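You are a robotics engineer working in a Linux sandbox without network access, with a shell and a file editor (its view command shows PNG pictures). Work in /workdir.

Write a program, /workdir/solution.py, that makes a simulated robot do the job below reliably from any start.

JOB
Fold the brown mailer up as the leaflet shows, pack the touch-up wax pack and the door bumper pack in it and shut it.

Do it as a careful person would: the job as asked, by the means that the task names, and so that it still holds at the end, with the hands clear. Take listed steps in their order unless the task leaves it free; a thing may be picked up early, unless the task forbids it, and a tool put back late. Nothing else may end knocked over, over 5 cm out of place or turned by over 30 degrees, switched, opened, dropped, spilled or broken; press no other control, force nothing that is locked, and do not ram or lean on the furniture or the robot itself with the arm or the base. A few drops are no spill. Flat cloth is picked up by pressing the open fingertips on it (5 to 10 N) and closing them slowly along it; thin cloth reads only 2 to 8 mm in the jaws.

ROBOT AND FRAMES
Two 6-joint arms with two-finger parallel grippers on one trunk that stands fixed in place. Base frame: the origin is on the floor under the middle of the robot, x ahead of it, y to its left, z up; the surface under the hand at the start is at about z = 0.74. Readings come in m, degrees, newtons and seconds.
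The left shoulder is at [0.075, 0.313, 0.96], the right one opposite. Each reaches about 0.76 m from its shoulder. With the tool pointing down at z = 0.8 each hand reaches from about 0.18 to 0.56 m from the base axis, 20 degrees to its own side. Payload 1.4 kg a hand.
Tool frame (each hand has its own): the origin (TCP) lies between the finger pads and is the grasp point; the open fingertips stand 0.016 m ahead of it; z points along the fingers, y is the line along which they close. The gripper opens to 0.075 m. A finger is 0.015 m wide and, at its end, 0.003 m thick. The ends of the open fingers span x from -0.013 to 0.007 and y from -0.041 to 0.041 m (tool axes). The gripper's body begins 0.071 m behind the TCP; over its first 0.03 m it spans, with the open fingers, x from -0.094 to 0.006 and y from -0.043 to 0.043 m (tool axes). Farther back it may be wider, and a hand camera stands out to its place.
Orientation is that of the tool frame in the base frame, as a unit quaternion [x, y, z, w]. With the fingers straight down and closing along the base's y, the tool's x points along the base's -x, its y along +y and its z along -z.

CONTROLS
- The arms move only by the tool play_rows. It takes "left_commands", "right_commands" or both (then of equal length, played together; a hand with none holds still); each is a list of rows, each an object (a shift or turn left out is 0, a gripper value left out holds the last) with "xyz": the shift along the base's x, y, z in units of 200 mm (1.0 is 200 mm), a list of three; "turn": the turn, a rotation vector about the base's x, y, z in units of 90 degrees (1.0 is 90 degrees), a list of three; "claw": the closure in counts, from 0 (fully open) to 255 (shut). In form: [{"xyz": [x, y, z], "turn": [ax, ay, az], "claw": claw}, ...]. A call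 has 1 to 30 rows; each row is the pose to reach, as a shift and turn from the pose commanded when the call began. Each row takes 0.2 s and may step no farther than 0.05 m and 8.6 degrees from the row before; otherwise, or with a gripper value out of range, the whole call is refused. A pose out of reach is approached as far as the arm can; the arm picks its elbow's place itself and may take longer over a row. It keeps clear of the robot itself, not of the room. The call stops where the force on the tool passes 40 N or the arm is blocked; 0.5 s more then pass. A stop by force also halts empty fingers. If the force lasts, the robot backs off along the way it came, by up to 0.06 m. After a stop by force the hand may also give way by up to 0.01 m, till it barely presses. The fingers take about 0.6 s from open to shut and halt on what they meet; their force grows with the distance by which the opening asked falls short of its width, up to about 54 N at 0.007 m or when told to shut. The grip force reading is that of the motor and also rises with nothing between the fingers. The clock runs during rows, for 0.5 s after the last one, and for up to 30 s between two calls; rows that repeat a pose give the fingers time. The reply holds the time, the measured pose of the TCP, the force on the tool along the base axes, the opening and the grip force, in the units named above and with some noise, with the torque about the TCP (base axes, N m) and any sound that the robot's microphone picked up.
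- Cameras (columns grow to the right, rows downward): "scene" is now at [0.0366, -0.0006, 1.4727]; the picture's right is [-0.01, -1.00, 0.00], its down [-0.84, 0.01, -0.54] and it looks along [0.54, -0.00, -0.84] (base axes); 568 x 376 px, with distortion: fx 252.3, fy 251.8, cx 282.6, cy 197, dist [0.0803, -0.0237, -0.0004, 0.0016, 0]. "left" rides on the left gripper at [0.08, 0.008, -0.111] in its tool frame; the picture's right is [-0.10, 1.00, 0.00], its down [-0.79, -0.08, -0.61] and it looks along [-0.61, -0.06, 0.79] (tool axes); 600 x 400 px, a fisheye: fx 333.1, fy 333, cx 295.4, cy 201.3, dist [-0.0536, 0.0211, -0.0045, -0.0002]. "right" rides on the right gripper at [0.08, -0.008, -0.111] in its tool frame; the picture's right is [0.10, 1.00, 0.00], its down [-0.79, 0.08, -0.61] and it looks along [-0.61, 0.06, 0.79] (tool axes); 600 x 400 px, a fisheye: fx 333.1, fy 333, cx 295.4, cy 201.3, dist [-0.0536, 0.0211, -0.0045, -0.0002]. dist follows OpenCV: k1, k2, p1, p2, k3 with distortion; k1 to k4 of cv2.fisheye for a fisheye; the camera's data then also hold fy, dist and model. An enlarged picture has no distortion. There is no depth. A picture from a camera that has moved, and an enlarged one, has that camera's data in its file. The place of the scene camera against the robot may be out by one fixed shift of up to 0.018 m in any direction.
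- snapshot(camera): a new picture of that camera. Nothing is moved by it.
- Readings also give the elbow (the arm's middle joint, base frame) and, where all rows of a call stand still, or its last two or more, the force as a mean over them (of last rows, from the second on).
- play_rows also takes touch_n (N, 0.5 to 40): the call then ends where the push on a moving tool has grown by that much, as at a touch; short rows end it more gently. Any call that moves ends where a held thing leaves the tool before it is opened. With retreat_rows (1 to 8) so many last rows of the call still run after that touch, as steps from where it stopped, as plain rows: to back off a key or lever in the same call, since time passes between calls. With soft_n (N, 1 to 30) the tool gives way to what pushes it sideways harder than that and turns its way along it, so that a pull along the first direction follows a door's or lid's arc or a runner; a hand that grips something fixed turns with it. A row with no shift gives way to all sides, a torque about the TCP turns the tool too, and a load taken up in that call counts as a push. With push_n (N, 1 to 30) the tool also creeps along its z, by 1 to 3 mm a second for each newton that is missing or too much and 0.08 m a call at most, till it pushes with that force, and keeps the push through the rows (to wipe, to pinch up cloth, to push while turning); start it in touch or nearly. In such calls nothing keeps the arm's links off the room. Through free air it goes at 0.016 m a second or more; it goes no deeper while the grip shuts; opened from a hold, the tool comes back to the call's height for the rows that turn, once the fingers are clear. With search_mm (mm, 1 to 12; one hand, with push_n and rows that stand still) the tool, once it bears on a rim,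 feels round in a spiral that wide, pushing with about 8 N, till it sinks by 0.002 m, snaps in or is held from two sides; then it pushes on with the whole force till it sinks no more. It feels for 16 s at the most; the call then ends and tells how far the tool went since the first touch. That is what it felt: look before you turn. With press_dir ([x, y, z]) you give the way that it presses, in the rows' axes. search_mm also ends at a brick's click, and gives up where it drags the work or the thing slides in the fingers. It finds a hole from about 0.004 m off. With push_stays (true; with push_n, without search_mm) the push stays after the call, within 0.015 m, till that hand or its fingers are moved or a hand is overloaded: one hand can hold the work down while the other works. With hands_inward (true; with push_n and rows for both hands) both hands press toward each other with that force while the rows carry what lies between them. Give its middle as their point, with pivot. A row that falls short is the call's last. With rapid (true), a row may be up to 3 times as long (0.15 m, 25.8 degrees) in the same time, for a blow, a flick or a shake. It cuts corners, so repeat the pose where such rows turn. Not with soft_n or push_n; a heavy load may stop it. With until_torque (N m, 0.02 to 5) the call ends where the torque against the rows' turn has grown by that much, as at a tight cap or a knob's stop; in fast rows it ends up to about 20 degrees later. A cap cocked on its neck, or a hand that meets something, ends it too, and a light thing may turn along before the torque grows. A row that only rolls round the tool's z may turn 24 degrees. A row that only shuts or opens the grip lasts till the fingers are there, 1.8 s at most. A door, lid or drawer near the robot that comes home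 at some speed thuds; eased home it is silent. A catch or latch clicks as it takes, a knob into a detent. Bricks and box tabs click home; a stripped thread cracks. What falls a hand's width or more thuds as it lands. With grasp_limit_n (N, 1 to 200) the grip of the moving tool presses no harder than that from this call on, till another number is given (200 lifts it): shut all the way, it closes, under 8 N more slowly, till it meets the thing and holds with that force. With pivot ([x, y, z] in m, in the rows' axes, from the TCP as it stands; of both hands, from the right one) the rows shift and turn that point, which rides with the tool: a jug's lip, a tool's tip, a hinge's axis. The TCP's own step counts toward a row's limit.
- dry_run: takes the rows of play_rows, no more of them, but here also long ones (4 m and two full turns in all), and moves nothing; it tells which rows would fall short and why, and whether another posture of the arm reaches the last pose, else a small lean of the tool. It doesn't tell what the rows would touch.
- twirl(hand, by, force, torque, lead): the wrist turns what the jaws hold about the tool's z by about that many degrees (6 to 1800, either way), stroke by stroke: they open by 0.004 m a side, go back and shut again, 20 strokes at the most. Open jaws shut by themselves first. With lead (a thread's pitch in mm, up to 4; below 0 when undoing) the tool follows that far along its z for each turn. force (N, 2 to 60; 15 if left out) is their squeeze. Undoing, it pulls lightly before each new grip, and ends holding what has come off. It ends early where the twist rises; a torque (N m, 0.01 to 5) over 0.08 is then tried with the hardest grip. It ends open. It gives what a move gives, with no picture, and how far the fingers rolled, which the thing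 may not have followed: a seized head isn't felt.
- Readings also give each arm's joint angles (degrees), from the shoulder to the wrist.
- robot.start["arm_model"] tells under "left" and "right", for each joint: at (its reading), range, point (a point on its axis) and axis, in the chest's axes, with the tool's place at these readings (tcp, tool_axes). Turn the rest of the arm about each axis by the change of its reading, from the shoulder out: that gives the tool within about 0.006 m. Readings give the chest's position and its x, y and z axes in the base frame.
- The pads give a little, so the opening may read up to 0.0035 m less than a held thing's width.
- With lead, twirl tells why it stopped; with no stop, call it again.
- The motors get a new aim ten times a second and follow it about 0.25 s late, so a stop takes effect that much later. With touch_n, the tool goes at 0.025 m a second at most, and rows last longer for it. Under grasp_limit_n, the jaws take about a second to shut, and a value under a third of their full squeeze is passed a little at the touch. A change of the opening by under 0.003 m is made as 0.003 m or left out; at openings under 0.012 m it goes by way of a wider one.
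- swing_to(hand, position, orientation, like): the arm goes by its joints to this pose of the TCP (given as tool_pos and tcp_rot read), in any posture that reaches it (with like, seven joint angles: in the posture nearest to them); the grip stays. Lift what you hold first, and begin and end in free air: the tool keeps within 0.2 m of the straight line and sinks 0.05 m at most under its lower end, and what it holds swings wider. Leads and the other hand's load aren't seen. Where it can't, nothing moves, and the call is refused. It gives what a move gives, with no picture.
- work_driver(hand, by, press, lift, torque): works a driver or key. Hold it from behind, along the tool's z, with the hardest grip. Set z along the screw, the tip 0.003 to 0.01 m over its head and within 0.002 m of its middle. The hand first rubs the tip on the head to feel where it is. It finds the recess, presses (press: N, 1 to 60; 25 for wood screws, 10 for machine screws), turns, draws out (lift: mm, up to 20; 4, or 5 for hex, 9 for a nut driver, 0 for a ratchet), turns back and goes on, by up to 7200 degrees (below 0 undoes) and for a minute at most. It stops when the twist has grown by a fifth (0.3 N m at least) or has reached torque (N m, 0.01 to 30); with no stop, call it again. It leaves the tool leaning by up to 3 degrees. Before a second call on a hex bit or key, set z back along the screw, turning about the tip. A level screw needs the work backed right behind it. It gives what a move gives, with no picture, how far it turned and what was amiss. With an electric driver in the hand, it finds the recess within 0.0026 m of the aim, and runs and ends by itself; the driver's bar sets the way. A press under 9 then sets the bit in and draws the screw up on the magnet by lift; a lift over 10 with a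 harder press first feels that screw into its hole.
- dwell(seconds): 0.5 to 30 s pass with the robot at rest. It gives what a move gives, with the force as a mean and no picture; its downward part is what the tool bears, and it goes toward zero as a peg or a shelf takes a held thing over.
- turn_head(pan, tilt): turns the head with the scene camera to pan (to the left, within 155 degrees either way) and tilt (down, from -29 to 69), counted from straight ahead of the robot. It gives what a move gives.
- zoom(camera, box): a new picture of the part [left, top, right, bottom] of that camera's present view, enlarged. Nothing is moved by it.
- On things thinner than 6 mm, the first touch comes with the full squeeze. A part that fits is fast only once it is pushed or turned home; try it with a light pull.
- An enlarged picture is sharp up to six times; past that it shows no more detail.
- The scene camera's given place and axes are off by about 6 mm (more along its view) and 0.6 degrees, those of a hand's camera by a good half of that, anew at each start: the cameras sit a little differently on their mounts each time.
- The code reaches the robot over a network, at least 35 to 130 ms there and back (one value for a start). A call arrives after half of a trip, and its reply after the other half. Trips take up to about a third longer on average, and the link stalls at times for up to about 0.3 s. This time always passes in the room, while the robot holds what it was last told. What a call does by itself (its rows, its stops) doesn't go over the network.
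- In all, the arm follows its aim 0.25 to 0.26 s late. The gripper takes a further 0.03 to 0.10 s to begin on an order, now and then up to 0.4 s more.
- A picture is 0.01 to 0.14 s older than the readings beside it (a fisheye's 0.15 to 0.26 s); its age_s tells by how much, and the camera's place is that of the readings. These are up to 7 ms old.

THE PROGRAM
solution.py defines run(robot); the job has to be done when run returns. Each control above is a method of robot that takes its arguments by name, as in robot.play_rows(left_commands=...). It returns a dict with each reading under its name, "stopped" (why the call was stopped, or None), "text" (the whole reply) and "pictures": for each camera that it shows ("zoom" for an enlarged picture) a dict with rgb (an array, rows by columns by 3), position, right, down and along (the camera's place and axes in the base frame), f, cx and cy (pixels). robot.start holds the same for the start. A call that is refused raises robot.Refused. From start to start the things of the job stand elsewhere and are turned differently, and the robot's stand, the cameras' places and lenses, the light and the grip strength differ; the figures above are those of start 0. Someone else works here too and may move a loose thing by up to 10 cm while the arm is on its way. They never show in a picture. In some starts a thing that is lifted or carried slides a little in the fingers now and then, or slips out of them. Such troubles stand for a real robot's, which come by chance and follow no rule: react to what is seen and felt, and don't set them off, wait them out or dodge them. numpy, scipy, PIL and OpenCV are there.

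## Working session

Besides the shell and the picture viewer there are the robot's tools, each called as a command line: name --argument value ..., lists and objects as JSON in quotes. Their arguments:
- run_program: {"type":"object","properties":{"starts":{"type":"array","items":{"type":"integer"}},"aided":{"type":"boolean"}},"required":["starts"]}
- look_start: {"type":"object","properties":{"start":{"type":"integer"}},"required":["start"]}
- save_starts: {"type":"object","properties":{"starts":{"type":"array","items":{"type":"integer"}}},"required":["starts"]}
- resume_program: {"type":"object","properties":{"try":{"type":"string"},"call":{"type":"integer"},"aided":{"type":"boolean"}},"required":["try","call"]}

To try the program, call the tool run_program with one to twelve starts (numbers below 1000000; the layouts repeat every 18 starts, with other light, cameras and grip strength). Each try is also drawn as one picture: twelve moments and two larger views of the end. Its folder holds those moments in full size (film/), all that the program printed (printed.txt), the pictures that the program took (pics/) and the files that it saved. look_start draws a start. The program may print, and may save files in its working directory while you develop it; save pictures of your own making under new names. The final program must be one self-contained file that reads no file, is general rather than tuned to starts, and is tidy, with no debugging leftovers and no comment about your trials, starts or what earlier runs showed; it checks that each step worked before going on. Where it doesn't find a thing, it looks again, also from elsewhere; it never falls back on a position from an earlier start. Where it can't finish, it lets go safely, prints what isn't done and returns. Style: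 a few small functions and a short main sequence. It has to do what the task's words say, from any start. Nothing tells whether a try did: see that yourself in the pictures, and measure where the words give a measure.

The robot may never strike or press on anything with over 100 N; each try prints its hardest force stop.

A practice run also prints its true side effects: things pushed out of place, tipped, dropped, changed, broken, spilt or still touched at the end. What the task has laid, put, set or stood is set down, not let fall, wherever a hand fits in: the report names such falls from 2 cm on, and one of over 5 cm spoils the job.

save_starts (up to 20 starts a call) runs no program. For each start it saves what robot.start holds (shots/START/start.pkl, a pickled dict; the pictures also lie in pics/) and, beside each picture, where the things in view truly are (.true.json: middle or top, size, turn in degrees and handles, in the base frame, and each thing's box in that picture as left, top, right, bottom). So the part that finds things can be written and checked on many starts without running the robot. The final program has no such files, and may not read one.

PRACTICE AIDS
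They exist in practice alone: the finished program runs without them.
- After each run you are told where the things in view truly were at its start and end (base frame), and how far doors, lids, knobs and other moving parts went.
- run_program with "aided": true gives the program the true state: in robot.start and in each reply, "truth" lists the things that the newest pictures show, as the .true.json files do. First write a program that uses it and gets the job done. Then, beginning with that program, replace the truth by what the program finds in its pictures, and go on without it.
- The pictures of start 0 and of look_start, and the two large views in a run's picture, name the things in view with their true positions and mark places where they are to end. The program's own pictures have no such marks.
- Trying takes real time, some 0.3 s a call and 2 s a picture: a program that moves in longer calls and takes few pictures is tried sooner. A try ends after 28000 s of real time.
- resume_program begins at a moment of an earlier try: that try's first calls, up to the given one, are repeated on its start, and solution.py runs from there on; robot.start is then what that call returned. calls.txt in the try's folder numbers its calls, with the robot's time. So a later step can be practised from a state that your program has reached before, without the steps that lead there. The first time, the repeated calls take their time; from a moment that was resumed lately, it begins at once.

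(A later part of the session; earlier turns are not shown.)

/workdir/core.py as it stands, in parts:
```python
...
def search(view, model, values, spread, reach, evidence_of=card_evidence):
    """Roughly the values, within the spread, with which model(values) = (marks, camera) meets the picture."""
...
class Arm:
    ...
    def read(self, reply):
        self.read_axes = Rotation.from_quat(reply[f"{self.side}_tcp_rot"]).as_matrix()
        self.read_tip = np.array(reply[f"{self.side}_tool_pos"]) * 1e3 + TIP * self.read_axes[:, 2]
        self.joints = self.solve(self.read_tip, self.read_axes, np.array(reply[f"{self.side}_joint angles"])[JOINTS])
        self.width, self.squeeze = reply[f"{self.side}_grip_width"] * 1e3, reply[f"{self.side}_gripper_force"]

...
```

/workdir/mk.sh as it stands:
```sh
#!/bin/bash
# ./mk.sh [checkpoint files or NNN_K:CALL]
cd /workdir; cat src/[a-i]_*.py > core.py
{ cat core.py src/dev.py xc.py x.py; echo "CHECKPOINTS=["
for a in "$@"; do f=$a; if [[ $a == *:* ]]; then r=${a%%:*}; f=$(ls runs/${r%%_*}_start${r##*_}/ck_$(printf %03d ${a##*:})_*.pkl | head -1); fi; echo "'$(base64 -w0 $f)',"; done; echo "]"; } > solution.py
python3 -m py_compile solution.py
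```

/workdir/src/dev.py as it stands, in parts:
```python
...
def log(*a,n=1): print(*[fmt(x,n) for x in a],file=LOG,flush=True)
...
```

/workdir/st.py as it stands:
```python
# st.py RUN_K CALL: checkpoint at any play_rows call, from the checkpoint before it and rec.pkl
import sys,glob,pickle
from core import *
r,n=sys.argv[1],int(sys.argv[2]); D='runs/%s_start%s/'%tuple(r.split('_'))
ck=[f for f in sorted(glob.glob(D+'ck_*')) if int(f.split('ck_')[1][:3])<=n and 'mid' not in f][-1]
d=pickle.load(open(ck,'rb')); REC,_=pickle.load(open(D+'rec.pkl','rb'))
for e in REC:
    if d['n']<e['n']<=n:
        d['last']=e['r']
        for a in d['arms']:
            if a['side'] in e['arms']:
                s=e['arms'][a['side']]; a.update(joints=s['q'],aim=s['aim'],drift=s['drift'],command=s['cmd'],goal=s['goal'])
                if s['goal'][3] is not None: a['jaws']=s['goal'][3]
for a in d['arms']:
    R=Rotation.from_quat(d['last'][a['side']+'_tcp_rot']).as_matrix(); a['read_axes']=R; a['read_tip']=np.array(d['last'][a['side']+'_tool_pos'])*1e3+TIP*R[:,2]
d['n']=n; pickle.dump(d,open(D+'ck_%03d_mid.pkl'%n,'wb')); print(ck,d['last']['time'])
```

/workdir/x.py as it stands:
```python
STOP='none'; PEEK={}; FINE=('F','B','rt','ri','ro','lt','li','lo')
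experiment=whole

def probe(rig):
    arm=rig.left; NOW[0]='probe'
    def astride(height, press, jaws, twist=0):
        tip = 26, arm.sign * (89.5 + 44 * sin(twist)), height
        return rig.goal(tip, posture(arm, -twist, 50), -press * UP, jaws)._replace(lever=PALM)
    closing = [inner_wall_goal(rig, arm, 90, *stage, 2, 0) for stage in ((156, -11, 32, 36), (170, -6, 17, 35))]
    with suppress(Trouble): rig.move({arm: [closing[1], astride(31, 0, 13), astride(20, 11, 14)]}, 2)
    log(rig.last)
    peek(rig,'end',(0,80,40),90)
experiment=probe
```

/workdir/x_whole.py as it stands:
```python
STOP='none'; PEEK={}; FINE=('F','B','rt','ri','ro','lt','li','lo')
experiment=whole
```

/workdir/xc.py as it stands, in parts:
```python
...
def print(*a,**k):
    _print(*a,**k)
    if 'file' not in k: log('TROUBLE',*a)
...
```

```bash
cd /workdir; cat runs/132_start72/log.txt | cut -c1-600; cat > t_ad.py <<'E'
import pickle,glob,numpy as np,re
np.set_printoptions(precision=1,suppress=True,linewidth=200)
# all descents: state before, after
for r in sorted(glob.glob('runs/127_*')+glob.glob('runs/115_*')):
    L=open(r+'/log.txt').read().split('\n')
    for i,l in enumerate(L):
        if 'click_tabs:1127' in l:
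            stop=re.search(r'row (\d+).*limit at (\d+)',L[i-1]); slip='left the tool' in L[i-1]
            prev=[x for x in L[i-3:i] if 'click_tabs:1126' in x][0]
            n=sum('click_tabs' in x for x in L[i+1:i+19] if ' %s tip'%l.split()[2] in x)
            print(r[5:],prev.split('tip')[1].split('rot')[0],'>',l.split('tip')[1],'| more',n,stop.groups() if stop else '','slip' if slip else '')
E
python3 t_ad.py
```

```text
time gap 0.0 True
321 probe:1727 l tip 28.4 82.3 23.6 err 2.4 -7.2 3.6 rot -2.0 -1.3 0.1 F -4 -2 14 w 14.0 g0
{'stopped': None, 'time': 735.5, 'left_tool_pos': [0.4385, 0.0692, 0.7722], 'left_tcp_rot': [-0.022, 0.9, -0.021, 0.435], 'left_force': [-3.8, -1.6, 14.3], 'left_ft_torque': [-0.02, 0.71, 0.02], 'left_grip_width': 0.014, 'left_gripper_force': 0.1, 'left_joint angles': [39.2, 34.8, 0.0, 127.2, -26.9, 118.7, 29.9], 'left_elbow': [0.192, 0.1921, 1.177], 'right_tool_pos': [0.2713, -0.4232, 0.9644], 'right_tcp_rot': [0.017, 1.0, 0.013, -0.006], 'right_force': [-2.6, 1.8, -0.6], 'right_ft_torque': [0.01, -0.04, -0.02], 'right_grip_width': 0.0, 'right_gripper_force': 41.2, 'right_joint angles': [-26.
322 end TRUE 435 -17 1  F=91.1 B=87.2 lfe=90 lbe=90 rbe=90 lo=89.9 lt=69.8 li=108.9 rt=88.9 ri=90.4
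115_start40  19.8 -82.5 39.4 err 0.8 3.2 2.4  >  26.0 -91.5 21.8 err 0.0 -2.0 1.8 rot 0.1 -0.9 -0.4 F -3 -2 16 w 14.6 g0 | more 0  
115_start40  22.1 83.4 39.2 err 3.1 -2.3 2.2  >  17.7 92.4 17.7 err -8.3 2.9 -2.3 rot -0.0 1.4 -0.3 F -3 2 15 w 13.6 g1 | more 0  slip
115_start43  19.0 -83.3 37.8 err 0.0 2.5 0.8  >  27.5 -88.1 23.4 err 1.5 1.4 3.4 rot 0.7 -0.8 0.0 F -4 -2 17 w 13.3 g4 | more 4  slip
115_start43  20.8 81.6 37.0 err 1.8 -4.2 0.1  >  28.6 86.1 24.9 err 2.6 -3.4 4.9 rot -1.4 -1.1 0.0 F -2 -0 14 w 13.3 g3 | more 4  slip
115_start44  20.0 -82.8 37.9 err 1.0 3.0 0.9  >  25.8 -88.3 23.3 err -0.2 1.2 3.3 rot 0.7 -0.2 -0.0 F -2 -1 16 w 13.4 g2 | more 3  
115_start44  21.3 81.1 39.3 err 2.3 -4.7 2.3  >  31.8 81.3 27.6 err 5.8 -8.2 7.6 rot -2.5 -2.1 0.0 F -3 3 13 w 13.8 g8 | more 3  slip
115_start45  22.2 -83.3 40.9 err 3.2 2.5 3.9  >  23.2 -91.0 23.3 err -2.8 -1.5 3.3 rot 0.0 0.1 0.4 F -7 -4 21 w 12.7 g1 | more 4  slip
115_start45  20.4 82.7 38.7 err 1.4 -3.0 1.7  >  30.5 80.1 29.4 err 4.5 -9.4 9.4 rot -2.5 -2.2 -0.5 F -5 1 14 w 13.3 g9 | more 4  slip
115_start46  19.3 -82.8 38.2 err 0.3 3.0 1.2  >  17.5 -89.9 18.7 err -8.5 -0.4 -1.3 rot 0.2 1.6 0.5 F -5 -1 18 w 12.8 g0 | more 0  slip
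115_start46  21.1 81.0 38.0 err 2.1 -4.8 1.0  >  32.5 80.1 32.5 err 6.5 -9.4 12.5 rot -2.6 -2.7 -0.4 F -5 0 16 w 14.2 g10 | more 4  
115_start47  18.3 -85.8 37.2 err -0.7 -0.0 0.2  >  27.6 -87.0 23.0 err 1.6 2.5 3.0 rot 0.9 -0.7 -0.2 F -5 -3 16 w 12.8 g7 | more 4  slip
115_start47  20.1 81.3 38.3 err 1.1 -4.5 1.3  >  27.7 84.7 22.5 err 1.7 -4.8 2.5 rot -1.4 -0.9 -0.2 F -2 -1 14 w 13.4 g0 | more 0  
115_start49  19.4 -82.7 37.8 err 0.4 3.1 0.8  >  23.1 -88.7 22.5 err -2.9 0.8 2.5 rot 0.8 0.6 0.3 F -5 -1 20 w 13.3 g1 | more 4  slip
115_start49  19.5 81.5 38.5 err 0.5 -4.3 1.5  >  32.3 80.2 29.5 err 6.3 -9.3 9.5 rot -2.4 -2.6 -0.4 F -3 0 13 w 15.2 g6 | more 4  
115_start51  19.7 -84.4 37.5 err 0.7 1.4 0.5  >  29.2 -88.4 26.3 err 3.2 1.1 6.3 rot 0.4 -1.7 -0.4 F -4 -1 15 w 13.3 g9 | more 4  slip
115_start51  20.4 81.3 38.9 err 1.4 -4.5 1.9  >  29.0 85.0 22.2 err 3.0 -4.5 2.2 rot -1.9 -1.2 0.2 F -1 -1 13 w 13.7 g0 | more 0  
115_start52  18.6 -85.3 37.1 err -0.4 0.5 0.1  >  22.5 -90.3 22.7 err -3.5 -0.8 2.7 rot 0.3 0.4 -0.0 F -4 -1 19 w 13.0 g1 | more 3  
115_start52  21.8 83.3 38.5 err 2.8 -2.5 1.5  >  30.5 80.2 25.1 err 4.5 -9.3 5.1 rot -2.6 -1.6 -0.4 F -1 -0 12 w 13.7 g6 | more 4  slip
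115_start53  18.9 -83.3 37.8 err -0.1 2.5 0.8  >  29.1 -88.1 26.6 err 3.1 1.4 6.6 rot 0.7 -1.7 -0.4 F -4 -1 15 w 14.5 g8 | more 4  
115_start53  19.8 81.9 39.5 err 0.8 -3.9 2.5  >  33.5 79.2 32.6 err 7.5 -10.3 12.6 rot -2.7 -2.9 -0.2 F -5 1 15 w 13.9 g9 | more 4  
115_start54  22.9 -84.1 40.6 err 3.9 1.7 3.6  >  25.2 -89.5 23.6 err -0.8 -0.0 3.6 rot 0.4 -0.3 0.0 F -4 -3 16 w 14.4 g2 | more 4  
115_start54  20.8 81.0 39.1 err 1.8 -4.8 2.1  >  32.0 82.9 26.6 err 0.0 0.0 0.0 rot 0.0 0.0 0.0 F 0 0 1 w 14.1 g0 | more 0 ('29', '40') 
115_start56  20.0 -83.2 38.0 err 1.0 2.6 1.0  >  28.4 -88.6 26.3 err 0.0 0.0 0.0 rot 0.0 0.0 0.0 F -0 1 -0 w 13.8 g0 | more 0 ('25', '45') 
115_start56  19.0 -85.5 36.8 err 0.0 0.3 -0.2  >  20.3 -90.8 21.0 err -5.7 -1.3 1.0 rot 0.2 1.0 0.4 F -8 -3 21 w 12.7 g1 | more 4  
115_start56  20.5 83.0 38.0 err 1.5 -2.8 1.0  >  29.3 83.8 27.4 err 0.0 0.0 0.0 rot 0.0 0.0 0.0 F -0 0 0 w 13.3 g0 | more 0 ('28', '40') 
127_start57  20.0 -82.5 38.2 err 1.0 3.3 1.2  >  23.3 -88.9 23.5 err -2.7 0.6 3.5 rot 0.8 0.4 0.3 F -6 -2 20 w 13.1 g1 | more 4  slipTraceback (most recent call last):
  File "/workdir/t_ad.py", line 9, in <module>
    prev=[x for x in L[i-3:i] if 'click_tabs:1126' in x][0]
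         ~~~~~~~~~~~~~~~~~~~~~~~~~~~~~~~~~~~~~~~~~~~~~~~^^^
IndexError: list index out of range
```

```bash
cd /workdir; for r in 128_start77 128_start80; do sed -n '255,375p' runs/$r/calls.txt | awk '{printf "%s:%.1f%s ", $1,$2-p,($4=="play_rows"?"":substr($4,1,4)); p=$2}'; echo; echo; done; grep -h "hardest" runs/109_*/printed.txt | head
```

```text
255:570.7 256:1.7 257:1.6 258:1.6 259:1.4 260:1.5 261:8.6dwel 262:2.2 263:1.9 264:3.4 265:3.5 266:0.1zoom 267:5.1 268:2.0 269:3.3 270:2.6 271:1.6 272:2.1 273:1.6 274:1.4 275:1.3 276:1.2 277:3.4 278:4.7 279:4.2 280:2.4 281:1.1 282:3.8 283:2.0 284:2.6 285:5.2 286:1.6 287:3.6 288:1.9 289:3.2 290:4.5 291:0.8swin 292:0.9swin 293:0.1zoom 294:5.0 295:2.0 296:1.9 297:1.6 298:3.2 299:4.1 300:0.1zoom 301:4.1 302:2.1 303:3.2 304:2.8 305:1.7 306:2.0 307:1.2 308:1.4 309:1.0 310:3.6 311:3.5 312:3.9 313:1.8 314:6.8 315:1.5 316:1.4 317:2.4 318:2.1 319:2.3 320:1.8 321:3.3 322:0.1zoom 323:3.8 324:2.1 325:3.4 326:2.6 327:3.5 328:2.8 329:2.5 330:1.2 331:1.2 332:1.3 333:4.6dwel 334:4.0 335:1.3 336:1.6 337:1.6 338:1.7 339:1.6 340:1.4 341:8.7dwel 342:2.3 343:1.8 344:3.4 345:3.5 346:0.2zoom 347:5.6 348:2.0 349:3.3 350:2.6 351:1.9 352:2.0 353:1.7 354:1.4 355:1.3 356:1.3 357:3.5 358:3.4 359:3.6 360:2.4 361:1.9 362:5.2 363:1.5 364:1.4 365:2.4 366:2.2 367:2.0 368:1.9 369:3.2 370:0.9swin 371:0.8swin 372:0.2zoom 373:4.4 374:2.1 375:1.8 

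255:562.8 256:1.4 257:1.4 258:8.6dwel 259:2.2 260:1.9 261:3.4 262:3.4 263:0.1zoom 264:5.0 265:2.0 266:3.3 267:2.6 268:1.6 269:2.0 270:1.7 271:1.4 272:1.2 273:1.2 274:3.4 275:4.6 276:4.2 277:2.3 278:1.0 279:3.6 280:2.3 281:3.4 282:4.5 283:1.4 284:1.4 285:2.4 286:2.0 287:1.8 288:3.4 289:4.4 290:0.8swin 291:0.8swin 292:0.1zoom 293:3.9 294:2.0 295:3.2 296:2.6 297:3.4 298:2.8 299:2.4 300:1.2 301:1.1 302:1.3 303:4.6dwel 304:4.0 305:1.2 306:1.6 307:1.6 308:1.6 309:1.4 310:1.4 311:8.6dwel 312:2.2 313:1.8 314:3.4 315:3.4 316:0.1zoom 317:5.4 318:2.0 319:3.2 320:2.6 321:1.8 322:2.1 323:1.5 324:1.4 325:1.2 326:1.3 327:3.4 328:3.4 329:3.8 330:1.8 331:5.2 332:1.6 333:3.6 334:1.8 335:3.2 336:0.8swin 337:0.8swin 338:0.1zoom 339:5.2 340:2.0 341:2.4 342:1.6 343:3.0 344:4.0 345:0.1zoom 346:4.1 347:2.0 348:3.2 349:2.9 350:1.6 351:1.3 352:1.3 353:1.1 354:1.0 355:3.4 356:3.5 357:3.9 358:1.7 359:7.0 360:1.4 361:1.4 362:2.4 363:2.1 364:2.2 365:1.8 366:3.2 367:0.1zoom 368:4.1 369:2.0 370:1.8 371:2.4 372:3.2 373:4.3 374:0.1zoom 375:0.5zoom 
```

```bash
cd /workdir; cp x_whole.py x.py; ./mk.sh && cp core.py solution.py; mkdir -p old/v133; cp -r src core.py old/v133/
python3 -m pyflakes solution.py
```

```text
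python3.13: No module named pyflakes
```

run_program --starts '[84,85,86,87,88,89,90,91,92,93,94,95]'

```text
start 84: the program ran to its end; ended at 1029 s after 457 calls; force stops 0; side effects: none; picture: runs/133_start84/film.png
truly, at the start (base frame, m): brown mailer middle [0.381, 0.055, 0.741], turned -96.0 degrees; touch-up wax pack middle [0.463, 0.4, 0.749], turned 107.0 degrees; brown mailer inside top [0.385, 0.055, 0.743], turned -96.0 degrees; door bumper pack middle [0.495, -0.31, 0.749], turned -171.0 degrees; brown mailer right outer wall middle [0.367, -0.069, 0.741], turned to -0.0 degrees (shut 90.0, open 0.0); brown mailer right wall top middle [0.364, -0.104, 0.741], turned to 0.0 degrees (shut 90.0, open 0.0); brown mailer right front ear middle [0.282, -0.05, 0.741], turned to -0.0 degrees (shut 90.0, open 0.0); brown mailer right inner wall middle [0.36, -0.138, 0.741], turned to 0.0 degrees (shut 90.0, open 0.0); brown mailer right back ear middle [0.455, -0.068, 0.741], turned to 0.0 degrees (shut 90.0, open 0.0); brown mailer front wall middle [0.293, 0.064, 0.741], turned to 0.0 degrees (shut 90.0, open 0.0); brown mailer left front ear middle [0.307, 0.179, 0.741], turned to -0.0 degrees (shut 90.0, open 0.0); brown mailer back wall middle [0.468, 0.046, 0.741], turned to -0.0 degrees (shut 90.0, open 0.0); brown mailer left outer wall middle [0.394, 0.179, 0.741], turned to -0.0 degrees (shut 90.0, open 0.0); brown mailer left wall top middle [0.398, 0.214, 0.741], turned to 0.0 degrees (shut 90.0, open 0.0); brown mailer right lid wing middle [0.543, -0.068, 0.741], turned to 0.0 degrees (shut 90.0, open 0.0); brown mailer left inner wall middle [0.401, 0.248, 0.741], turned to 0.0 degrees (shut 90.0, open 0.0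)
truly, at the end (base frame, m): brown mailer middle [0.355, 0.011, 0.741], turned -76.0 degrees; touch-up wax pack middle [0.359, 0.019, 0.752], turned 104.0 degrees; brown mailer left wall top middle [0.333, 0.099, 0.805], turned to 87.0 degrees (shut 90.0, open 0.0); brown mailer left outer wall middle [0.332, 0.102, 0.773], turned to 89.6 degrees (shut 90.0, open 0.0); brown mailer left inner wall middle [0.334, 0.095, 0.774], turned to 92.4 degrees (shut 90.0, open 0.0); brown mailer left lid wing middle [0.336, 0.091, 0.779], turned to 89.5 degrees (shut 90.0, open 0.0); brown mailer right wall top middle [0.377, -0.076, 0.805], turned to 88.9 degrees (shut 90.0, open 0.0); brown mailer right outer wall middle [0.378, -0.079, 0.773], turned to 89.6 degrees (shut 90.0, open 0.0); brown mailer right inner wall middle [0.376, -0.072, 0.774], turned to 90.5 degrees (shut 90.0, open 0.0); brown mailer right lid wing middle [0.376, -0.068, 0.779], turned to 89.0 degrees (shut 90.0, open 0.0)
truly, parts that move: brown mailer right outer wall turns from 90 (shut) to 0 (open) degrees: -0 at the start, -0 to 94.6 on the way, 89.6 at the end; brown mailer right wall top turns from 90 (shut) to 0 (open) degrees: 0 at the start, 0 to 90.6 on the way, 88.9 at the end; brown mailer right front ear turns from 90 (shut) to 0 (open) degrees: -0 at the start, -11.5 to 147.7 on the way, 89.5 at the end; brown mailer right inner wall turns from 90 (shut) to 0 (open) degrees: 0 at the start, 0 to 109.6 on the way, 90.5 at the end; brown mailer right back ear turns from 90 (shut) to 0 (open) degrees: 0 at the start, -8.4 to 146.8 on the way, 89.5 at the end; brown mailer front wall turns from 90 (shut) to 0 (open) degrees: 0 at the start, 0 to 140.5 on the way, 89.4 at the end; brown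 mailer left front ear turns from 90 (shut) to 0 (open) degrees: -0 at the start, -11.5 to 146.6 on the way, 89.5 at the end; brown mailer back wall turns from 90 (shut) to 0 (open) degrees: -0 at the start, -0 to 140.2 on the way, 90.9 at the end
stow_pack: the touch-up wax pack is not in the fingers
The mailer is folded, packed and shut.

start 85: the program ran to its end; ended at 1102 s after 480 calls; force stops 0; side effects: none; picture: runs/133_start85/film.png
truly, at the start (base frame, m): brown mailer middle [0.36, -0.082, 0.741], turned -80.0 degrees; touch-up wax pack middle [0.491, 0.249, 0.749], turned 37.0 degrees; brown mailer inside top [0.364, -0.081, 0.743], turned -80.0 degrees; door bumper pack middle [0.507, -0.299, 0.749], turned 75.0 degrees; brown mailer right front ear middle [0.294, -0.21, 0.741], turned to -0.0 degrees (shut 90.0, open 0.0); brown mailer right outer wall middle [0.381, -0.205, 0.741], turned to -0.0 degrees (shut 90.0, open 0.0); brown mailer right wall top middle [0.386, -0.24, 0.741], turned to 0.0 degrees (shut 90.0, open 0.0); brown mailer right inner wall middle [0.392, -0.273, 0.741], turned to 0.0 degrees (shut 90.0, open 0.0); brown mailer front wall middle [0.273, -0.097, 0.741], turned to 0.0 degrees (shut 90.0, open 0.0); brown mailer right back ear middle [0.464, -0.181, 0.741], turned to 0.0 degrees (shut 90.0, open 0.0); brown mailer back wall middle [0.447, -0.067, 0.741], turned to -0.0 degrees (shut 90.0, open 0.0); black bar pull middle [0.531, 0.75, 0.825], turned -95.0 degrees; brown mailer right lid wing middle [0.55, -0.157, 0.741], turned to 0.0 degrees (shut 90.0, open 0.0); brown mailer left front ear middle [0.255, 0.017, 0.741], turned to -0.0 degrees (shut 90.0, open 0.0); brown mailer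 left outer wall middle [0.339, 0.041, 0.741], turned to -0.0 degrees (shut 90.0, open 0.0); brown mailer lid middle [0.532, -0.053, 0.741], turned to -0.0 degrees (shut 90.0, open 0.0)
truly, at the end (base frame, m): brown mailer middle [0.365, 0.002, 0.741], turned -77.0 degrees; touch-up wax pack middle [0.369, 0.01, 0.752], turned -77.0 degrees; brown mailer left wall top middle [0.346, 0.09, 0.805], turned to 79.7 degrees (shut 90.0, open 0.0); brown mailer left outer wall middle [0.345, 0.093, 0.773], turned to 89.6 degrees (shut 90.0, open 0.0); brown mailer left inner wall middle [0.347, 0.086, 0.775], turned to 99.6 degrees (shut 90.0, open 0.0); brown mailer right wall top middle [0.385, -0.086, 0.804], turned to 91.6 degrees (shut 90.0, open 0.0); brown mailer left lid wing middle [0.349, 0.082, 0.779], turned to 91.3 degrees (shut 90.0, open 0.0); brown mailer right outer wall middle [0.386, -0.089, 0.773], turned to 89.6 degrees (shut 90.0, open 0.0); brown mailer right inner wall middle [0.384, -0.082, 0.773], turned to 87.7 degrees (shut 90.0, open 0.0); brown mailer right lid wing middle [0.384, -0.077, 0.779], turned to 92.4 degrees (shut 90.0, open 0.0); brown mailer right back ear middle [0.415, -0.079, 0.771], turned to 89.5 degrees (shut 90.0, open 0.0); black bar pull middle [0.531, 0.75, 0.825], turned -95.0 degrees; cabinet hinge carton middle [0.37, 0.83, 0.832], turned 180.0 degrees
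truly, parts that move: brown mailer right front ear turns from 90 (shut) to 0 (open) degrees: -0 at the start, -11.5 to 146.8 on the way, 89.5 at the end; brown mailer right outer wall turns from 90 (shut) to 0 (open) degrees: -0 at the start, -0.2 to 94.9 on the way, 89.6 at the end; brown mailer right wall top turns from 90 (shut) to 0 (open) degrees: 0 at the start, 0 to 98.8 on the way, 91.6 at the end; brown mailer right inner wall turns from 90 (shut) to 0 (open) degrees: 0 at the start, 0 to 109.8 on the way, 87.7 at the end; brown mailer front wall turns from 90 (shut) to 0 (open) degrees: 0 at the start, 0 to 140.4 on the way, 89.4 at the end; brown mailer right back ear turns from 90 (shut) to 0 (open) degrees: 0 at the start, -4 to 147.2 on the way, 89.5 at the end; brown mailer back wall turns from 90 (shut) to 0 (open) degrees: -0 at the start, -0 to 137.4 on the way, 90.9 at the end; brown mailer right lid wing turns from 90 (shut) to 0 (open) degrees: 0 at the start, -0.4 to 155.9 on the way, 92.4 at the end
The mailer is folded, packed and shut.

start 86: the program ran to its end; ended at 1092 s after 475 calls; force stops 0; side effects: none; picture: runs/133_start86/film.png
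truly, at the start (base frame, m): brown mailer middle [0.293, 0.116, 0.741], turned -106.0 degrees; touch-up wax pack middle [0.396, 0.398, 0.749], turned -94.0 degrees; brown mailer inside top [0.297, 0.114, 0.743], turned -106.0 degrees; door bumper pack middle [0.469, -0.27, 0.749], turned -34.0 degrees; brown mailer left outer wall middle [0.328, 0.236, 0.741], turned to -0.0 degrees (shut 90.0, open 0.0); brown mailer left wall top middle [0.337, 0.269, 0.741], turned to 0.0 degrees (shut 90.0, open 0.0); brown mailer left back ear middle [0.408, 0.202, 0.741], turned to 0.0 degrees (shut 90.0, open 0.0); brown mailer left inner wall middle [0.347, 0.302, 0.741], turned to 0.0 degrees (shut 90.0, open 0.0); brown mailer left front ear middle [0.242, 0.25, 0.741], turned to -0.0 degrees (shut 90.0, open 0.0); brown mailer back wall middle [0.378, 0.091, 0.741], turned to -0.0 degrees (shut 90.0, open 0.0); brown mailer front wall middle [0.209, 0.14, 0.741], turned to 0.0 degrees (shut 90.0, open 0.0); brown mailer left lid wing middle [0.49, 0.168, 0.741], turned to 0.0 degrees (shut 90.0, open 0.0); brown mailer lid middle [0.461, 0.067, 0.741], turned to -0.0 degrees (shut 90.0, open 0.0); brown mailer right outer wall middle [0.258, -0.005, 0.741], turned to -0.0 degrees (shut 90.0, open 0.0); brown mailer right back ear middle [0.344, -0.019, 0.741], turned to 0.0 degrees (shut 90.0, open 0.0); brown mailer right front ear middle [0.178, 0.029, 0.741], turned to -0.0 degrees (shut 90.0, open 0.0)
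truly, at the end (base frame, m): touch-up wax pack middle [0.366, 0.022, 0.752], turned 103.0 degrees; brown mailer left wall top middle [0.34, 0.103, 0.804], turned to 91.5 degrees (shut 90.0, open 0.0); brown mailer left outer wall middle [0.34, 0.106, 0.773], turned to 89.6 degrees (shut 90.0, open 0.0); brown mailer left inner wall middle [0.341, 0.099, 0.773], turned to 87.8 degrees (shut 90.0, open 0.0); brown mailer left lid wing middle [0.344, 0.094, 0.779], turned to 91.9 degrees (shut 90.0, open 0.0); brown mailer right wall top middle [0.381, -0.073, 0.804], turned to 91.4 degrees (shut 90.0, open 0.0); brown mailer right outer wall middle [0.382, -0.076, 0.773], turned to 89.6 degrees (shut 90.0, open 0.0); brown mailer right inner wall middle [0.381, -0.069, 0.773], turned to 87.9 degrees (shut 90.0, open 0.0); brown mailer right lid wing middle [0.381, -0.065, 0.779], turned to 89.0 degrees (shut 90.0, open 0.0); black bar pull middle [0.48, 0.8, 0.825], turned -95.0 degrees
truly, parts that move: brown mailer left outer wall turns from 90 (shut) to 0 (open) degrees: -0 at the start, -0 to 90.4 on the way, 89.6 at the end; brown mailer left wall top turns from 90 (shut) to 0 (open) degrees: 0 at the start, -0.1 to 99.2 on the way, 91.5 at the end; brown mailer left back ear turns from 90 (shut) to 0 (open) degrees: 0 at the start, -7.5 to 143.7 on the way, 89.5 at the end; brown mailer left inner wall turns from 90 (shut) to 0 (open) degrees: 0 at the start, 0 to 109.2 on the way, 87.8 at the end; brown mailer left front ear turns from 90 (shut) to 0 (open) degrees: -0 at the start, -6.3 to 148.2 on the way, 89.5 at the end; brown mailer back wall turns from 90 (shut) to 0 (open) degrees: -0 at the start, -0 to 139.8 on the way, 90.9 at the end; brown mailer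 front wall turns from 90 (shut) to 0 (open) degrees: 0 at the start, 0 to 137.9 on the way, 89.3 at the end; brown mailer left lid wing turns from 90 (shut) to 0 (open) degrees: 0 at the start, 0 to 155.3 on the way, 91.9 at the end
The mailer is folded, packed and shut.

start 87: the program ran to its end; ended at 520 s after 236 calls; force stops 0; side effects: none; picture: runs/133_start87/film.png
truly, at the start (base frame, m): brown mailer middle [0.444, -0.122, 0.741], turned -93.0 degrees; touch-up wax pack middle [0.457, 0.304, 0.749], turned -124.0 degrees; brown mailer inside top [0.448, -0.122, 0.743], turned -93.0 degrees; door bumper pack middle [0.457, -0.43, 0.749], turned 15.0 degrees; brown mailer right front ear middle [0.351, -0.232, 0.741], turned to -0.0 degrees (shut 90.0, open 0.0); brown mailer front wall middle [0.357, -0.117, 0.741], turned to 0.0 degrees (shut 90.0, open 0.0); black bar pull middle [0.531, 0.7, 0.825], turned -95.0 degrees; brown mailer right outer wall middle [0.437, -0.246, 0.741], turned to -0.0 degrees (shut 90.0, open 0.0); brown mailer right wall top middle [0.435, -0.281, 0.741], turned to 0.0 degrees (shut 90.0, open 0.0); brown mailer left front ear middle [0.364, -0.002, 0.741], turned to -0.0 degrees (shut 90.0, open 0.0); brown mailer right inner wall middle [0.433, -0.315, 0.741], turned to 0.0 degrees (shut 90.0, open 0.0); cabinet hinge carton middle [0.37, 0.78, 0.832], turned 180.0 degrees; brown mailer left outer wall middle [0.451, 0.003, 0.741], turned to -0.0 degrees (shut 90.0, open 0.0); brown mailer right back ear middle [0.524, -0.241, 0.741], turned to 0.0 degrees (shut 90.0, open 0.0); brown mailer back wall middle [0.532, -0.127, 0.741], turned to -0.0 degrees (shut 90.0, open 0.0); brown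 mailer left wall top middle [0.453, 0.038, 0.741], turned to 0.0 degrees (shut 90.0, open 0.0)
truly, at the end (base frame, m): brown mailer middle [0.402, -0.003, 0.741], turned -95.0 degrees; touch-up wax pack middle [0.372, 0.375, 0.749], turned -180.0 degrees; brown mailer inside top [0.406, -0.003, 0.743], turned -95.0 degrees; door bumper pack middle [0.457, -0.43, 0.749], turned 15.0 degrees; brown mailer right inner wall middle [0.385, -0.196, 0.742], turned to 0.0 degrees (shut 90.0, open 0.0); brown mailer left inner wall middle [0.418, 0.19, 0.742], turned to 0.0 degrees (shut 90.0, open 0.0); brown mailer right wall top middle [0.388, -0.162, 0.742], turned to -0.1 degrees (shut 90.0, open 0.0); brown mailer right front ear middle [0.307, -0.11, 0.749], turned to 0.5 degrees (shut 90.0, open 0.0); brown mailer left front ear middle [0.326, 0.119, 0.749], turned to 1.0 degrees (shut 90.0, open 0.0); brown mailer left wall top middle [0.415, 0.156, 0.742], turned to -0.1 degrees (shut 90.0, open 0.0); brown mailer right outer wall middle [0.391, -0.128, 0.742], turned to 0.0 degrees (shut 90.0, open 0.0); brown mailer right lid wing middle [0.485, -0.115, 0.854], turned to 10.7 degrees (shut 90.0, open 0.0); cabinet hinge carton middle [0.37, 0.78, 0.832], turned 180.0 degrees; brown mailer right back ear middle [0.459, -0.123, 0.77], turned to -0.8 degrees (shut 90.0, open 0.0); black bar pull middle [0.531, 0.7, 0.825], turned -95.0 degrees; brown mailer left outer wall middle [0.412, 0.122, 0.742], turned to 0.0 degrees (shut 90.0, open 0.0)
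truly, parts that move: brown mailer right front ear turns from 90 (shut) to 0 (open) degrees: -0 at the start, -0 to 0.6 on the way, 0.5 at the end; brown mailer front wall turns from 90 (shut) to 0 (open) degrees: 0 at the start, 0 to 38 on the way, 14.4 at the end; brown mailer right outer wall turns from 90 (shut) to 0 (open) degrees: -0 at the start, -0 to 2.4 on the way, 0 at the end; brown mailer right wall top turns from 90 (shut) to 0 (open) degrees: 0 at the start, -0.1 to 0.4 on the way, -0.1 at the end; brown mailer left front ear turns from 90 (shut) to 0 (open) degrees: -0 at the start, -0 to 2.4 on the way, 1 at the end; brown mailer right inner wall turns from 90 (shut) to 0 (open) degrees: 0 at the start, 0 to 0.2 on the way, 0 at the end; brown mailer left outer wall turns from 90 (shut) to 0 (open) degrees: -0 at the start, -0 to 2.5 on the way, 0 at the end; brown mailer right back ear turns from 90 (shut) to 0 (open) degrees: 0 at the start, -7.5 to 0 on the way, -0.8 at the end
crack_front_wall: a move was cut short (out of reach)
crack_front_wall: a move was cut short (out of reach)
crack_front_wall: a move was cut short (out of reach)
The job is not done: folding the front wall did not work.

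start 88: the program ran to its end; ended at 1080 s after 469 calls; force stops 0; side effects: none; picture: runs/133_start88/film.png
truly, at the start (base frame, m): brown mailer middle [0.43, 0.034, 0.741], turned -126.0 degrees; touch-up wax pack middle [0.526, 0.365, 0.749], turned 117.0 degrees; brown mailer inside top [0.433, 0.032, 0.743], turned -126.0 degrees; door bumper pack middle [0.553, -0.285, 0.749], turned -56.0 degrees; brown mailer right wall top middle [0.337, -0.096, 0.741], turned to 0.0 degrees (shut 90.0, open 0.0); brown mailer right inner wall middle [0.317, -0.123, 0.741], turned to 0.0 degrees (shut 90.0, open 0.0); brown mailer right outer wall middle [0.358, -0.067, 0.741], turned to -0.0 degrees (shut 90.0, open 0.0); brown mailer right front ear middle [0.293, -0.009, 0.741], turned to -0.0 degrees (shut 90.0, open 0.0); brown mailer right back ear middle [0.434, -0.109, 0.741], turned to 0.0 degrees (shut 90.0, open 0.0); brown mailer front wall middle [0.359, 0.085, 0.741], turned to 0.0 degrees (shut 90.0, open 0.0); brown mailer right lid wing middle [0.511, -0.153, 0.741], turned to 0.0 degrees (shut 90.0, open 0.0); brown mailer back wall middle [0.502, -0.017, 0.741], turned to -0.0 degrees (shut 90.0, open 0.0); brown mailer lid middle [0.572, -0.067, 0.741], turned to -0.0 degrees (shut 90.0, open 0.0); brown mailer left front ear middle [0.427, 0.178, 0.741], turned to -0.0 degrees (shut 90.0, open 0.0); brown mailer left outer wall middle [0.503, 0.136, 0.741], turned to -0.0 degrees (shut 90.0, open 0.0); cabinet hinge carton middle [0.42, 0.88, 0.832], turned 180.0 degrees
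truly, at the end (base frame, m): brown mailer middle [0.369, 0.011, 0.741], turned -76.0 degrees; touch-up wax pack middle [0.373, 0.02, 0.752], turned 105.0 degrees; door bumper pack middle [0.384, 0.006, 0.77], turned 104.0 degrees; brown mailer left wall top middle [0.347, 0.099, 0.804], turned to 91.5 degrees (shut 90.0, open 0.0); brown mailer left outer wall middle [0.346, 0.102, 0.773], turned to 89.6 degrees (shut 90.0, open 0.0); brown mailer left front ear middle [0.316, 0.091, 0.772], turned to 89.5 degrees (shut 90.0, open 0.0); brown mailer left inner wall middle [0.348, 0.095, 0.773], turned to 87.8 degrees (shut 90.0, open 0.0); brown mailer left lid wing middle [0.351, 0.09, 0.779], turned to 93.9 degrees (shut 90.0, open 0.0); brown mailer right wall top middle [0.39, -0.076, 0.805], turned to 80.8 degrees (shut 90.0, open 0.0); brown mailer right front ear middle [0.36, -0.084, 0.772], turned to 89.5 degrees (shut 90.0, open 0.0); brown mailer right outer wall middle [0.391, -0.079, 0.773], turned to 89.6 degrees (shut 90.0, open 0.0); brown mailer right inner wall middle [0.389, -0.073, 0.775], turned to 98.5 degrees (shut 90.0, open 0.0); brown mailer right lid wing middle [0.39, -0.068, 0.779], turned to 90.2 degrees (shut 90.0, open 0.0)
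truly, parts that move: brown mailer right wall top turns from 90 (shut) to 0 (open) degrees: 0 at the start, -0.1 to 99.2 on the way, 80.8 at the end; brown mailer right inner wall turns from 90 (shut) to 0 (open) degrees: 0 at the start, 0 to 106.8 on the way, 98.5 at the end; brown mailer right outer wall turns from 90 (shut) to 0 (open) degrees: -0 at the start, -0 to 97.1 on the way, 89.6 at the end; brown mailer right front ear turns from 90 (shut) to 0 (open) degrees: -0 at the start, -7 to 145.6 on the way, 89.5 at the end; brown mailer right back ear turns from 90 (shut) to 0 (open) degrees: 0 at the start, -4.3 to 149.2 on the way, 89.5 at the end; brown mailer front wall turns from 90 (shut) to 0 (open) degrees: 0 at the start, 0 to 138.3 on the way, 89.4 at the end; brown mailer right lid wing turns from 90 (shut) to 0 (open) degrees: 0 at the start, -0.4 to 152.4 on the way, 90.2 at the end; brown mailer back wall turns from 90 (shut) to 0 (open) degrees: -0 at the start, -0 to 137.6 on the way, 90.9 at the end
The mailer is folded, packed and shut.

start 89: the program ran to its end; ended at 1058 s after 452 calls; force stops 1, the hardest at 44 N; side effects: none; picture: runs/133_start89/film.png
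truly, at the start (base frame, m): brown mailer middle [0.351, -0.031, 0.741], turned -122.0 degrees; touch-up wax pack middle [0.446, 0.342, 0.749], turned -149.0 degrees; brown mailer inside top [0.355, -0.033, 0.743], turned -122.0 degrees; door bumper pack middle [0.493, -0.341, 0.749], turned -170.0 degrees; brown mailer right outer wall middle [0.285, -0.137, 0.741], turned to -0.0 degrees (shut 90.0, open 0.0); brown mailer left front ear middle [0.339, 0.112, 0.741], turned to -0.0 degrees (shut 90.0, open 0.0); brown mailer right wall top middle [0.266, -0.167, 0.741], turned to 0.0 degrees (shut 90.0, open 0.0); brown mailer right back ear middle [0.363, -0.175, 0.741], turned to 0.0 degrees (shut 90.0, open 0.0); brown mailer front wall middle [0.277, 0.016, 0.741], turned to 0.0 degrees (shut 90.0, open 0.0); brown mailer right inner wall middle [0.248, -0.196, 0.741], turned to 0.0 degrees (shut 90.0, open 0.0); brown mailer right front ear middle [0.217, -0.082, 0.741], turned to -0.0 degrees (shut 90.0, open 0.0); brown mailer left outer wall middle [0.418, 0.075, 0.741], turned to -0.0 degrees (shut 90.0, open 0.0); brown mailer left wall top middle [0.436, 0.104, 0.741], turned to 0.0 degrees (shut 90.0, open 0.0); brown mailer back wall middle [0.426, -0.078, 0.741], turned to -0.0 degrees (shut 90.0, open 0.0); brown mailer left inner wall middle [0.455, 0.133, 0.741], turned to 0.0 degrees (shut 90.0, open 0.0); brown mailer right lid wing middle [0.443, -0.213, 0.741], turned to 0.0 degrees (shut 90.0, open 0.0)
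truly, at the end (base frame, m): brown mailer middle [0.363, 0.004, 0.741], turned -77.0 degrees; touch-up wax pack middle [0.366, 0.013, 0.752], turned 103.0 degrees; brown mailer left wall top middle [0.344, 0.092, 0.805], turned to 83.8 degrees (shut 90.0, open 0.0); brown mailer left outer wall middle [0.343, 0.096, 0.773], turned to 89.6 degrees (shut 90.0, open 0.0); brown mailer left inner wall middle [0.344, 0.089, 0.774], turned to 95.5 degrees (shut 90.0, open 0.0); brown mailer left lid wing middle [0.347, 0.084, 0.779], turned to 91.0 degrees (shut 90.0, open 0.0); brown mailer right wall top middle [0.383, -0.084, 0.805], turned to 87.4 degrees (shut 90.0, open 0.0); brown mailer right outer wall middle [0.384, -0.087, 0.773], turned to 89.6 degrees (shut 90.0, open 0.0); brown mailer right inner wall middle [0.382, -0.08, 0.774], turned to 91.9 degrees (shut 90.0, open 0.0); brown mailer right lid wing middle [0.383, -0.075, 0.779], turned to 89.9 degrees (shut 90.0, open 0.0); black bar pull middle [0.531, 0.75, 0.825], turned -95.0 degrees; cabinet hinge carton middle [0.37, 0.83, 0.832], turned 180.0 degrees
truly, parts that move: brown mailer right outer wall turns from 90 (shut) to 0 (open) degrees: -0 at the start, -0 to 94.9 on the way, 89.6 at the end; brown mailer left front ear turns from 90 (shut) to 0 (open) degrees: -0 at the start, -9.6 to 148.4 on the way, 89.5 at the end; brown mailer right wall top turns from 90 (shut) to 0 (open) degrees: 0 at the start, -0.1 to 99.2 on the way, 87.4 at the end; brown mailer right back ear turns from 90 (shut) to 0 (open) degrees: 0 at the start, -9.4 to 147.4 on the way, 89.5 at the end; brown mailer front wall turns from 90 (shut) to 0 (open) degrees: 0 at the start, 0 to 139.6 on the way, 89.4 at the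 end; brown mailer right inner wall turns from 90 (shut) to 0 (open) degrees: 0 at the start, 0 to 109.8 on the way, 91.9 at the end; brown mailer right front ear turns from 90 (shut) to 0 (open) degrees: -0 at the start, -9.6 to 146.3 on the way, 89.5 at the end; brown mailer left outer wall turns from 90 (shut) to 0 (open) degrees: -0 at the start, -0 to 90.4 on the way, 89.6 at the end
The mailer is folded, packed and shut.

start 90: the program ran to its end; ended at 1052 s after 456 calls; force stops 0; side effects: none; picture: runs/133_start90/film.png
truly, at the start (base frame, m): brown mailer middle [0.442, 0.087, 0.741], turned -133.0 degrees; touch-up wax pack middle [0.494, 0.355, 0.749], turned 70.0 degrees; brown mailer inside top [0.445, 0.084, 0.743], turned -133.0 degrees; door bumper pack middle [0.508, -0.324, 0.749], turned -72.0 degrees; cabinet hinge carton middle [0.42, 0.83, 0.832], turned 180.0 degrees; black bar pull middle [0.58, 0.75, 0.825], turned -95.0 degrees; brown mailer left front ear middle [0.458, 0.23, 0.741], turned to -0.0 degrees (shut 90.0, open 0.0); cabinet face frame middle [0.082, 0.893, 0.834], turned -177.0 degrees; brown mailer right inner wall middle [0.309, -0.055, 0.741], turned to 0.0 degrees (shut 90.0, open 0.0); brown mailer right lid wing middle [0.497, -0.11, 0.741], turned to 0.0 degrees (shut 90.0, open 0.0)
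truly, at the end (base frame, m): brown mailer middle [0.366, 0.006, 0.741], turned -78.0 degrees; touch-up wax pack middle [0.369, 0.016, 0.752], turned -78.0 degrees; brown mailer left wall top middle [0.346, 0.094, 0.804], turned to 91.6 degrees (shut 90.0, open 0.0); brown mailer left outer wall middle [0.346, 0.097, 0.773], turned to 89.6 degrees (shut 90.0, open 0.0); brown mailer left inner wall middle [0.347, 0.09, 0.773], turned to 87.8 degrees (shut 90.0, open 0.0); brown mailer left lid wing middle [0.349, 0.086, 0.779], turned to 91.0 degrees (shut 90.0, open 0.0); brown mailer right wall top middle [0.385, -0.082, 0.805], turned to 83.8 degrees (shut 90.0, open 0.0); brown mailer right outer wall middle [0.386, -0.086, 0.773], turned to 89.6 degrees (shut 90.0, open 0.0); brown mailer right inner wall middle [0.384, -0.079, 0.774], turned to 95.5 degrees (shut 90.0, open 0.0); brown mailer right lid wing middle [0.384, -0.075, 0.779], turned to 89.1 degrees (shut 90.0, open 0.0)
truly, parts that move: brown mailer left front ear turns from 90 (shut) to 0 (open) degrees: -0 at the start, -12 to 147.3 on the way, 89.5 at the end; brown mailer right inner wall turns from 90 (shut) to 0 (open) degrees: 0 at the start, 0 to 110.3 on the way, 95.5 at the end; brown mailer right lid wing turns from 90 (shut) to 0 (open) degrees: 0 at the start, -0.6 to 149.7 on the way, 89.1 at the end; brown mailer front wall turns from 90 (shut) to 0 (open) degrees: 0 at the start, 0 to 140.7 on the way, 89.3 at the end; brown mailer left outer wall turns from 90 (shut) to 0 (open) degrees: -0 at the start, -0.1 to 90.4 on the way, 89.6 at the end; brown mailer left wall top turns from 90 (shut) to 0 (open) degrees: 0 at the start, -0.1 to 99.4 on the way, 91.6 at the end; brown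 mailer right front ear turns from 90 (shut) to 0 (open) degrees: -0 at the start, -12 to 146.9 on the way, 89.5 at the end; brown mailer left inner wall turns from 90 (shut) to 0 (open) degrees: 0 at the start, 0 to 107.7 on the way, 87.8 at the end
The mailer is folded, packed and shut.

start 91: the program ran to its end; ended at 1076 s after 471 calls; force stops 0; side effects: none; picture: runs/133_start91/film.png
truly, at the start (base frame, m): brown mailer middle [0.37, 0.027, 0.741], turned -140.0 degrees; touch-up wax pack middle [0.478, 0.242, 0.749], turned 40.0 degrees; brown mailer inside top [0.373, 0.024, 0.743], turned -140.0 degrees; door bumper pack middle [0.482, -0.433, 0.749], turned 128.0 degrees; brown mailer right back ear middle [0.337, -0.113, 0.741], turned to 0.0 degrees (shut 90.0, open 0.0); brown mailer right inner wall middle [0.221, -0.097, 0.741], turned to 0.0 degrees (shut 90.0, open 0.0); brown mailer right wall top middle [0.247, -0.075, 0.741], turned to 0.0 degrees (shut 90.0, open 0.0); brown mailer right outer wall middle [0.274, -0.053, 0.741], turned to -0.0 degrees (shut 90.0, open 0.0); brown mailer right lid wing middle [0.401, -0.175, 0.741], turned to 0.0 degrees (shut 90.0, open 0.0); brown mailer back wall middle [0.426, -0.041, 0.741], turned to -0.0 degrees (shut 90.0, open 0.0); brown mailer right front ear middle [0.226, 0.02, 0.741], turned to -0.0 degrees (shut 90.0, open 0.0); brown mailer lid middle [0.481, -0.107, 0.741], turned to -0.0 degrees (shut 90.0, open 0.0); brown mailer tuck flap middle [0.534, -0.171, 0.741], turned to -0.0 degrees (shut 90.0, open 0.0); brown mailer front wall middle [0.314, 0.094, 0.741], turned to 0.0 degrees (shut 90.0, open 0.0); cabinet hinge carton middle [0.37, 0.78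, 0.832], turned 180.0 degrees; brown mailer left back ear middle [0.514, 0.034, 0.741], turned to 0.0 degrees (shut 90.0, open 0.0)
truly, at the end (base frame, m): brown mailer middle [0.365, 0.002, 0.741], turned -78.0 degrees; touch-up wax pack middle [0.369, 0.009, 0.752], turned -78.0 degrees; brown mailer left wall top middle [0.347, 0.091, 0.804], turned to 91.7 degrees (shut 90.0, open 0.0); brown mailer left outer wall middle [0.346, 0.094, 0.773], turned to 89.6 degrees (shut 90.0, open 0.0); brown mailer left inner wall middle [0.348, 0.087, 0.773], turned to 87.7 degrees (shut 90.0, open 0.0); brown mailer left lid wing middle [0.35, 0.083, 0.779], turned to 90.6 degrees (shut 90.0, open 0.0); brown mailer right wall top middle [0.384, -0.086, 0.805], turned to 82.4 degrees (shut 90.0, open 0.0); black bar pull middle [0.531, 0.7, 0.825], turned -95.0 degrees; cabinet hinge carton middle [0.37, 0.78, 0.832], turned 180.0 degrees; brown mailer right outer wall middle [0.385, -0.089, 0.773], turned to 89.6 degrees (shut 90.0, open 0.0); brown mailer right inner wall middle [0.383, -0.082, 0.774], turned to 96.9 degrees (shut 90.0, open 0.0); brown mailer right lid wing middle [0.383, -0.078, 0.779], turned to 89.1 degrees (shut 90.0, open 0.0); brown mailer right back ear middle [0.414, -0.08, 0.771], turned to 89.5 degrees (shut 90.0, open 0.0)
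truly, parts that move: brown mailer right back ear turns from 90 (shut) to 0 (open) degrees: 0 at the start, -8.9 to 145.5 on the way, 89.5 at the end; brown mailer right inner wall turns from 90 (shut) to 0 (open) degrees: 0 at the start, 0 to 105 on the way, 96.9 at the end; brown mailer right wall top turns from 90 (shut) to 0 (open) degrees: 0 at the start, -0.1 to 99.4 on the way, 82.4 at the end; brown mailer right outer wall turns from 90 (shut) to 0 (open) degrees: -0 at the start, -0 to 96.2 on the way, 89.6 at the end; brown mailer right lid wing turns from 90 (shut) to 0 (open) degrees: 0 at the start, -0.6 to 149.6 on the way, 89.1 at the end; brown mailer back wall turns from 90 (shut) to 0 (open) degrees: -0 at the start, -0 to 140.4 on the way, 91 at the end; brown mailer right front ear turns from 90 (shut) to 0 (open) degrees: -0 at the start, -5.5 to 148.8 on the way, 89.5 at the end; brown mailer lid turns from 90 (shut) to 0 (open) degrees: -0 at the start, -4.6 to 91.5 on the way, 91.5 at the end
The mailer is folded, packed and shut.

start 92: the program ran to its end; ended at 1152 s after 522 calls; force stops 0; side effects: none; picture: runs/133_start92/film.png
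truly, at the start (base frame, m): brown mailer middle [0.396, 0.117, 0.741], turned -86.0 degrees; touch-up wax pack middle [0.554, 0.341, 0.749], turned -168.0 degrees; brown mailer inside top [0.4, 0.117, 0.743], turned -86.0 degrees; door bumper pack middle [0.527, -0.211, 0.749], turned 29.0 degrees; brown mailer left inner wall middle [0.383, 0.31, 0.741], turned to 0.0 degrees (shut 90.0, open 0.0); brown mailer left wall top middle [0.385, 0.276, 0.741], turned to 0.0 degrees (shut 90.0, open 0.0); brown mailer left front ear middle [0.302, 0.226, 0.741], turned to -0.0 degrees (shut 90.0, open 0.0); brown mailer left outer wall middle [0.387, 0.241, 0.741], turned to -0.0 degrees (shut 90.0, open 0.0); cabinet hinge carton middle [0.42, 0.93, 0.832], turned 180.0 degrees; black bar pull middle [0.58, 0.85, 0.825], turned -95.0 degrees; brown mailer right inner wall middle [0.408, -0.077, 0.741], turned to 0.0 degrees (shut 90.0, open 0.0); brown mailer left back ear middle [0.475, 0.237, 0.741], turned to 0.0 degrees (shut 90.0, open 0.0)
truly, at the end (base frame, m): brown mailer middle [0.365, 0.0, 0.741], turned -80.0 degrees; touch-up wax pack middle [0.373, 0.008, 0.752], turned 100.0 degrees; brown mailer left wall top middle [0.349, 0.089, 0.804], turned to 90.5 degrees (shut 90.0, open 0.0); brown mailer left outer wall middle [0.348, 0.092, 0.773], turned to 89.6 degrees (shut 90.0, open 0.0); brown mailer left inner wall middle [0.35, 0.085, 0.773], turned to 88.9 degrees (shut 90.0, open 0.0); brown mailer left lid wing middle [0.352, 0.08, 0.779], turned to 93.1 degrees (shut 90.0, open 0.0); brown mailer right wall top middle [0.381, -0.089, 0.804], turned to 91.4 degrees (shut 90.0, open 0.0); brown mailer right outer wall middle [0.382, -0.092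, 0.773], turned to 89.6 degrees (shut 90.0, open 0.0); brown mailer right inner wall middle [0.381, -0.085, 0.773], turned to 87.9 degrees (shut 90.0, open 0.0); brown mailer right lid wing middle [0.381, -0.081, 0.779], turned to 89.0 degrees (shut 90.0, open 0.0)
truly, parts that move: brown mailer left inner wall turns from 90 (shut) to 0 (open) degrees: 0 at the start, 0 to 100.5 on the way, 88.9 at the end; brown mailer left wall top turns from 90 (shut) to 0 (open) degrees: 0 at the start, -0.1 to 99.2 on the way, 90.5 at the end; brown mailer left front ear turns from 90 (shut) to 0 (open) degrees: -0 at the start, -4.8 to 146.3 on the way, 89.5 at the end; brown mailer left outer wall turns from 90 (shut) to 0 (open) degrees: -0 at the start, -0 to 90.4 on the way, 89.6 at the end; brown mailer right inner wall turns from 90 (shut) to 0 (open) degrees: 0 at the start, -1.2 to 109.8 on the way, 87.9 at the end; brown mailer left back ear turns from 90 (shut) to 0 (open) degrees: 0 at the start, -7.8 to 148.9 on the way, 89.5 at the end; brown mailer front wall turns from 90 (shut) to 0 (open) degrees: 0 at the start, 0 to 137.2 on the way, 89.3 at the end; brown mailer left lid wing turns from 90 (shut) to 0 (open) degrees: 0 at the start, 0 to 157.1 on the way, 93.1 at the end
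stow_pack: the door bumper pack is not in the fingers
The mailer is folded, packed and shut.

start 93: the program ran to its end; ended at 1111 s after 486 calls; force stops 1, the hardest at 47 N; side effects: none; picture: runs/133_start93/film.png
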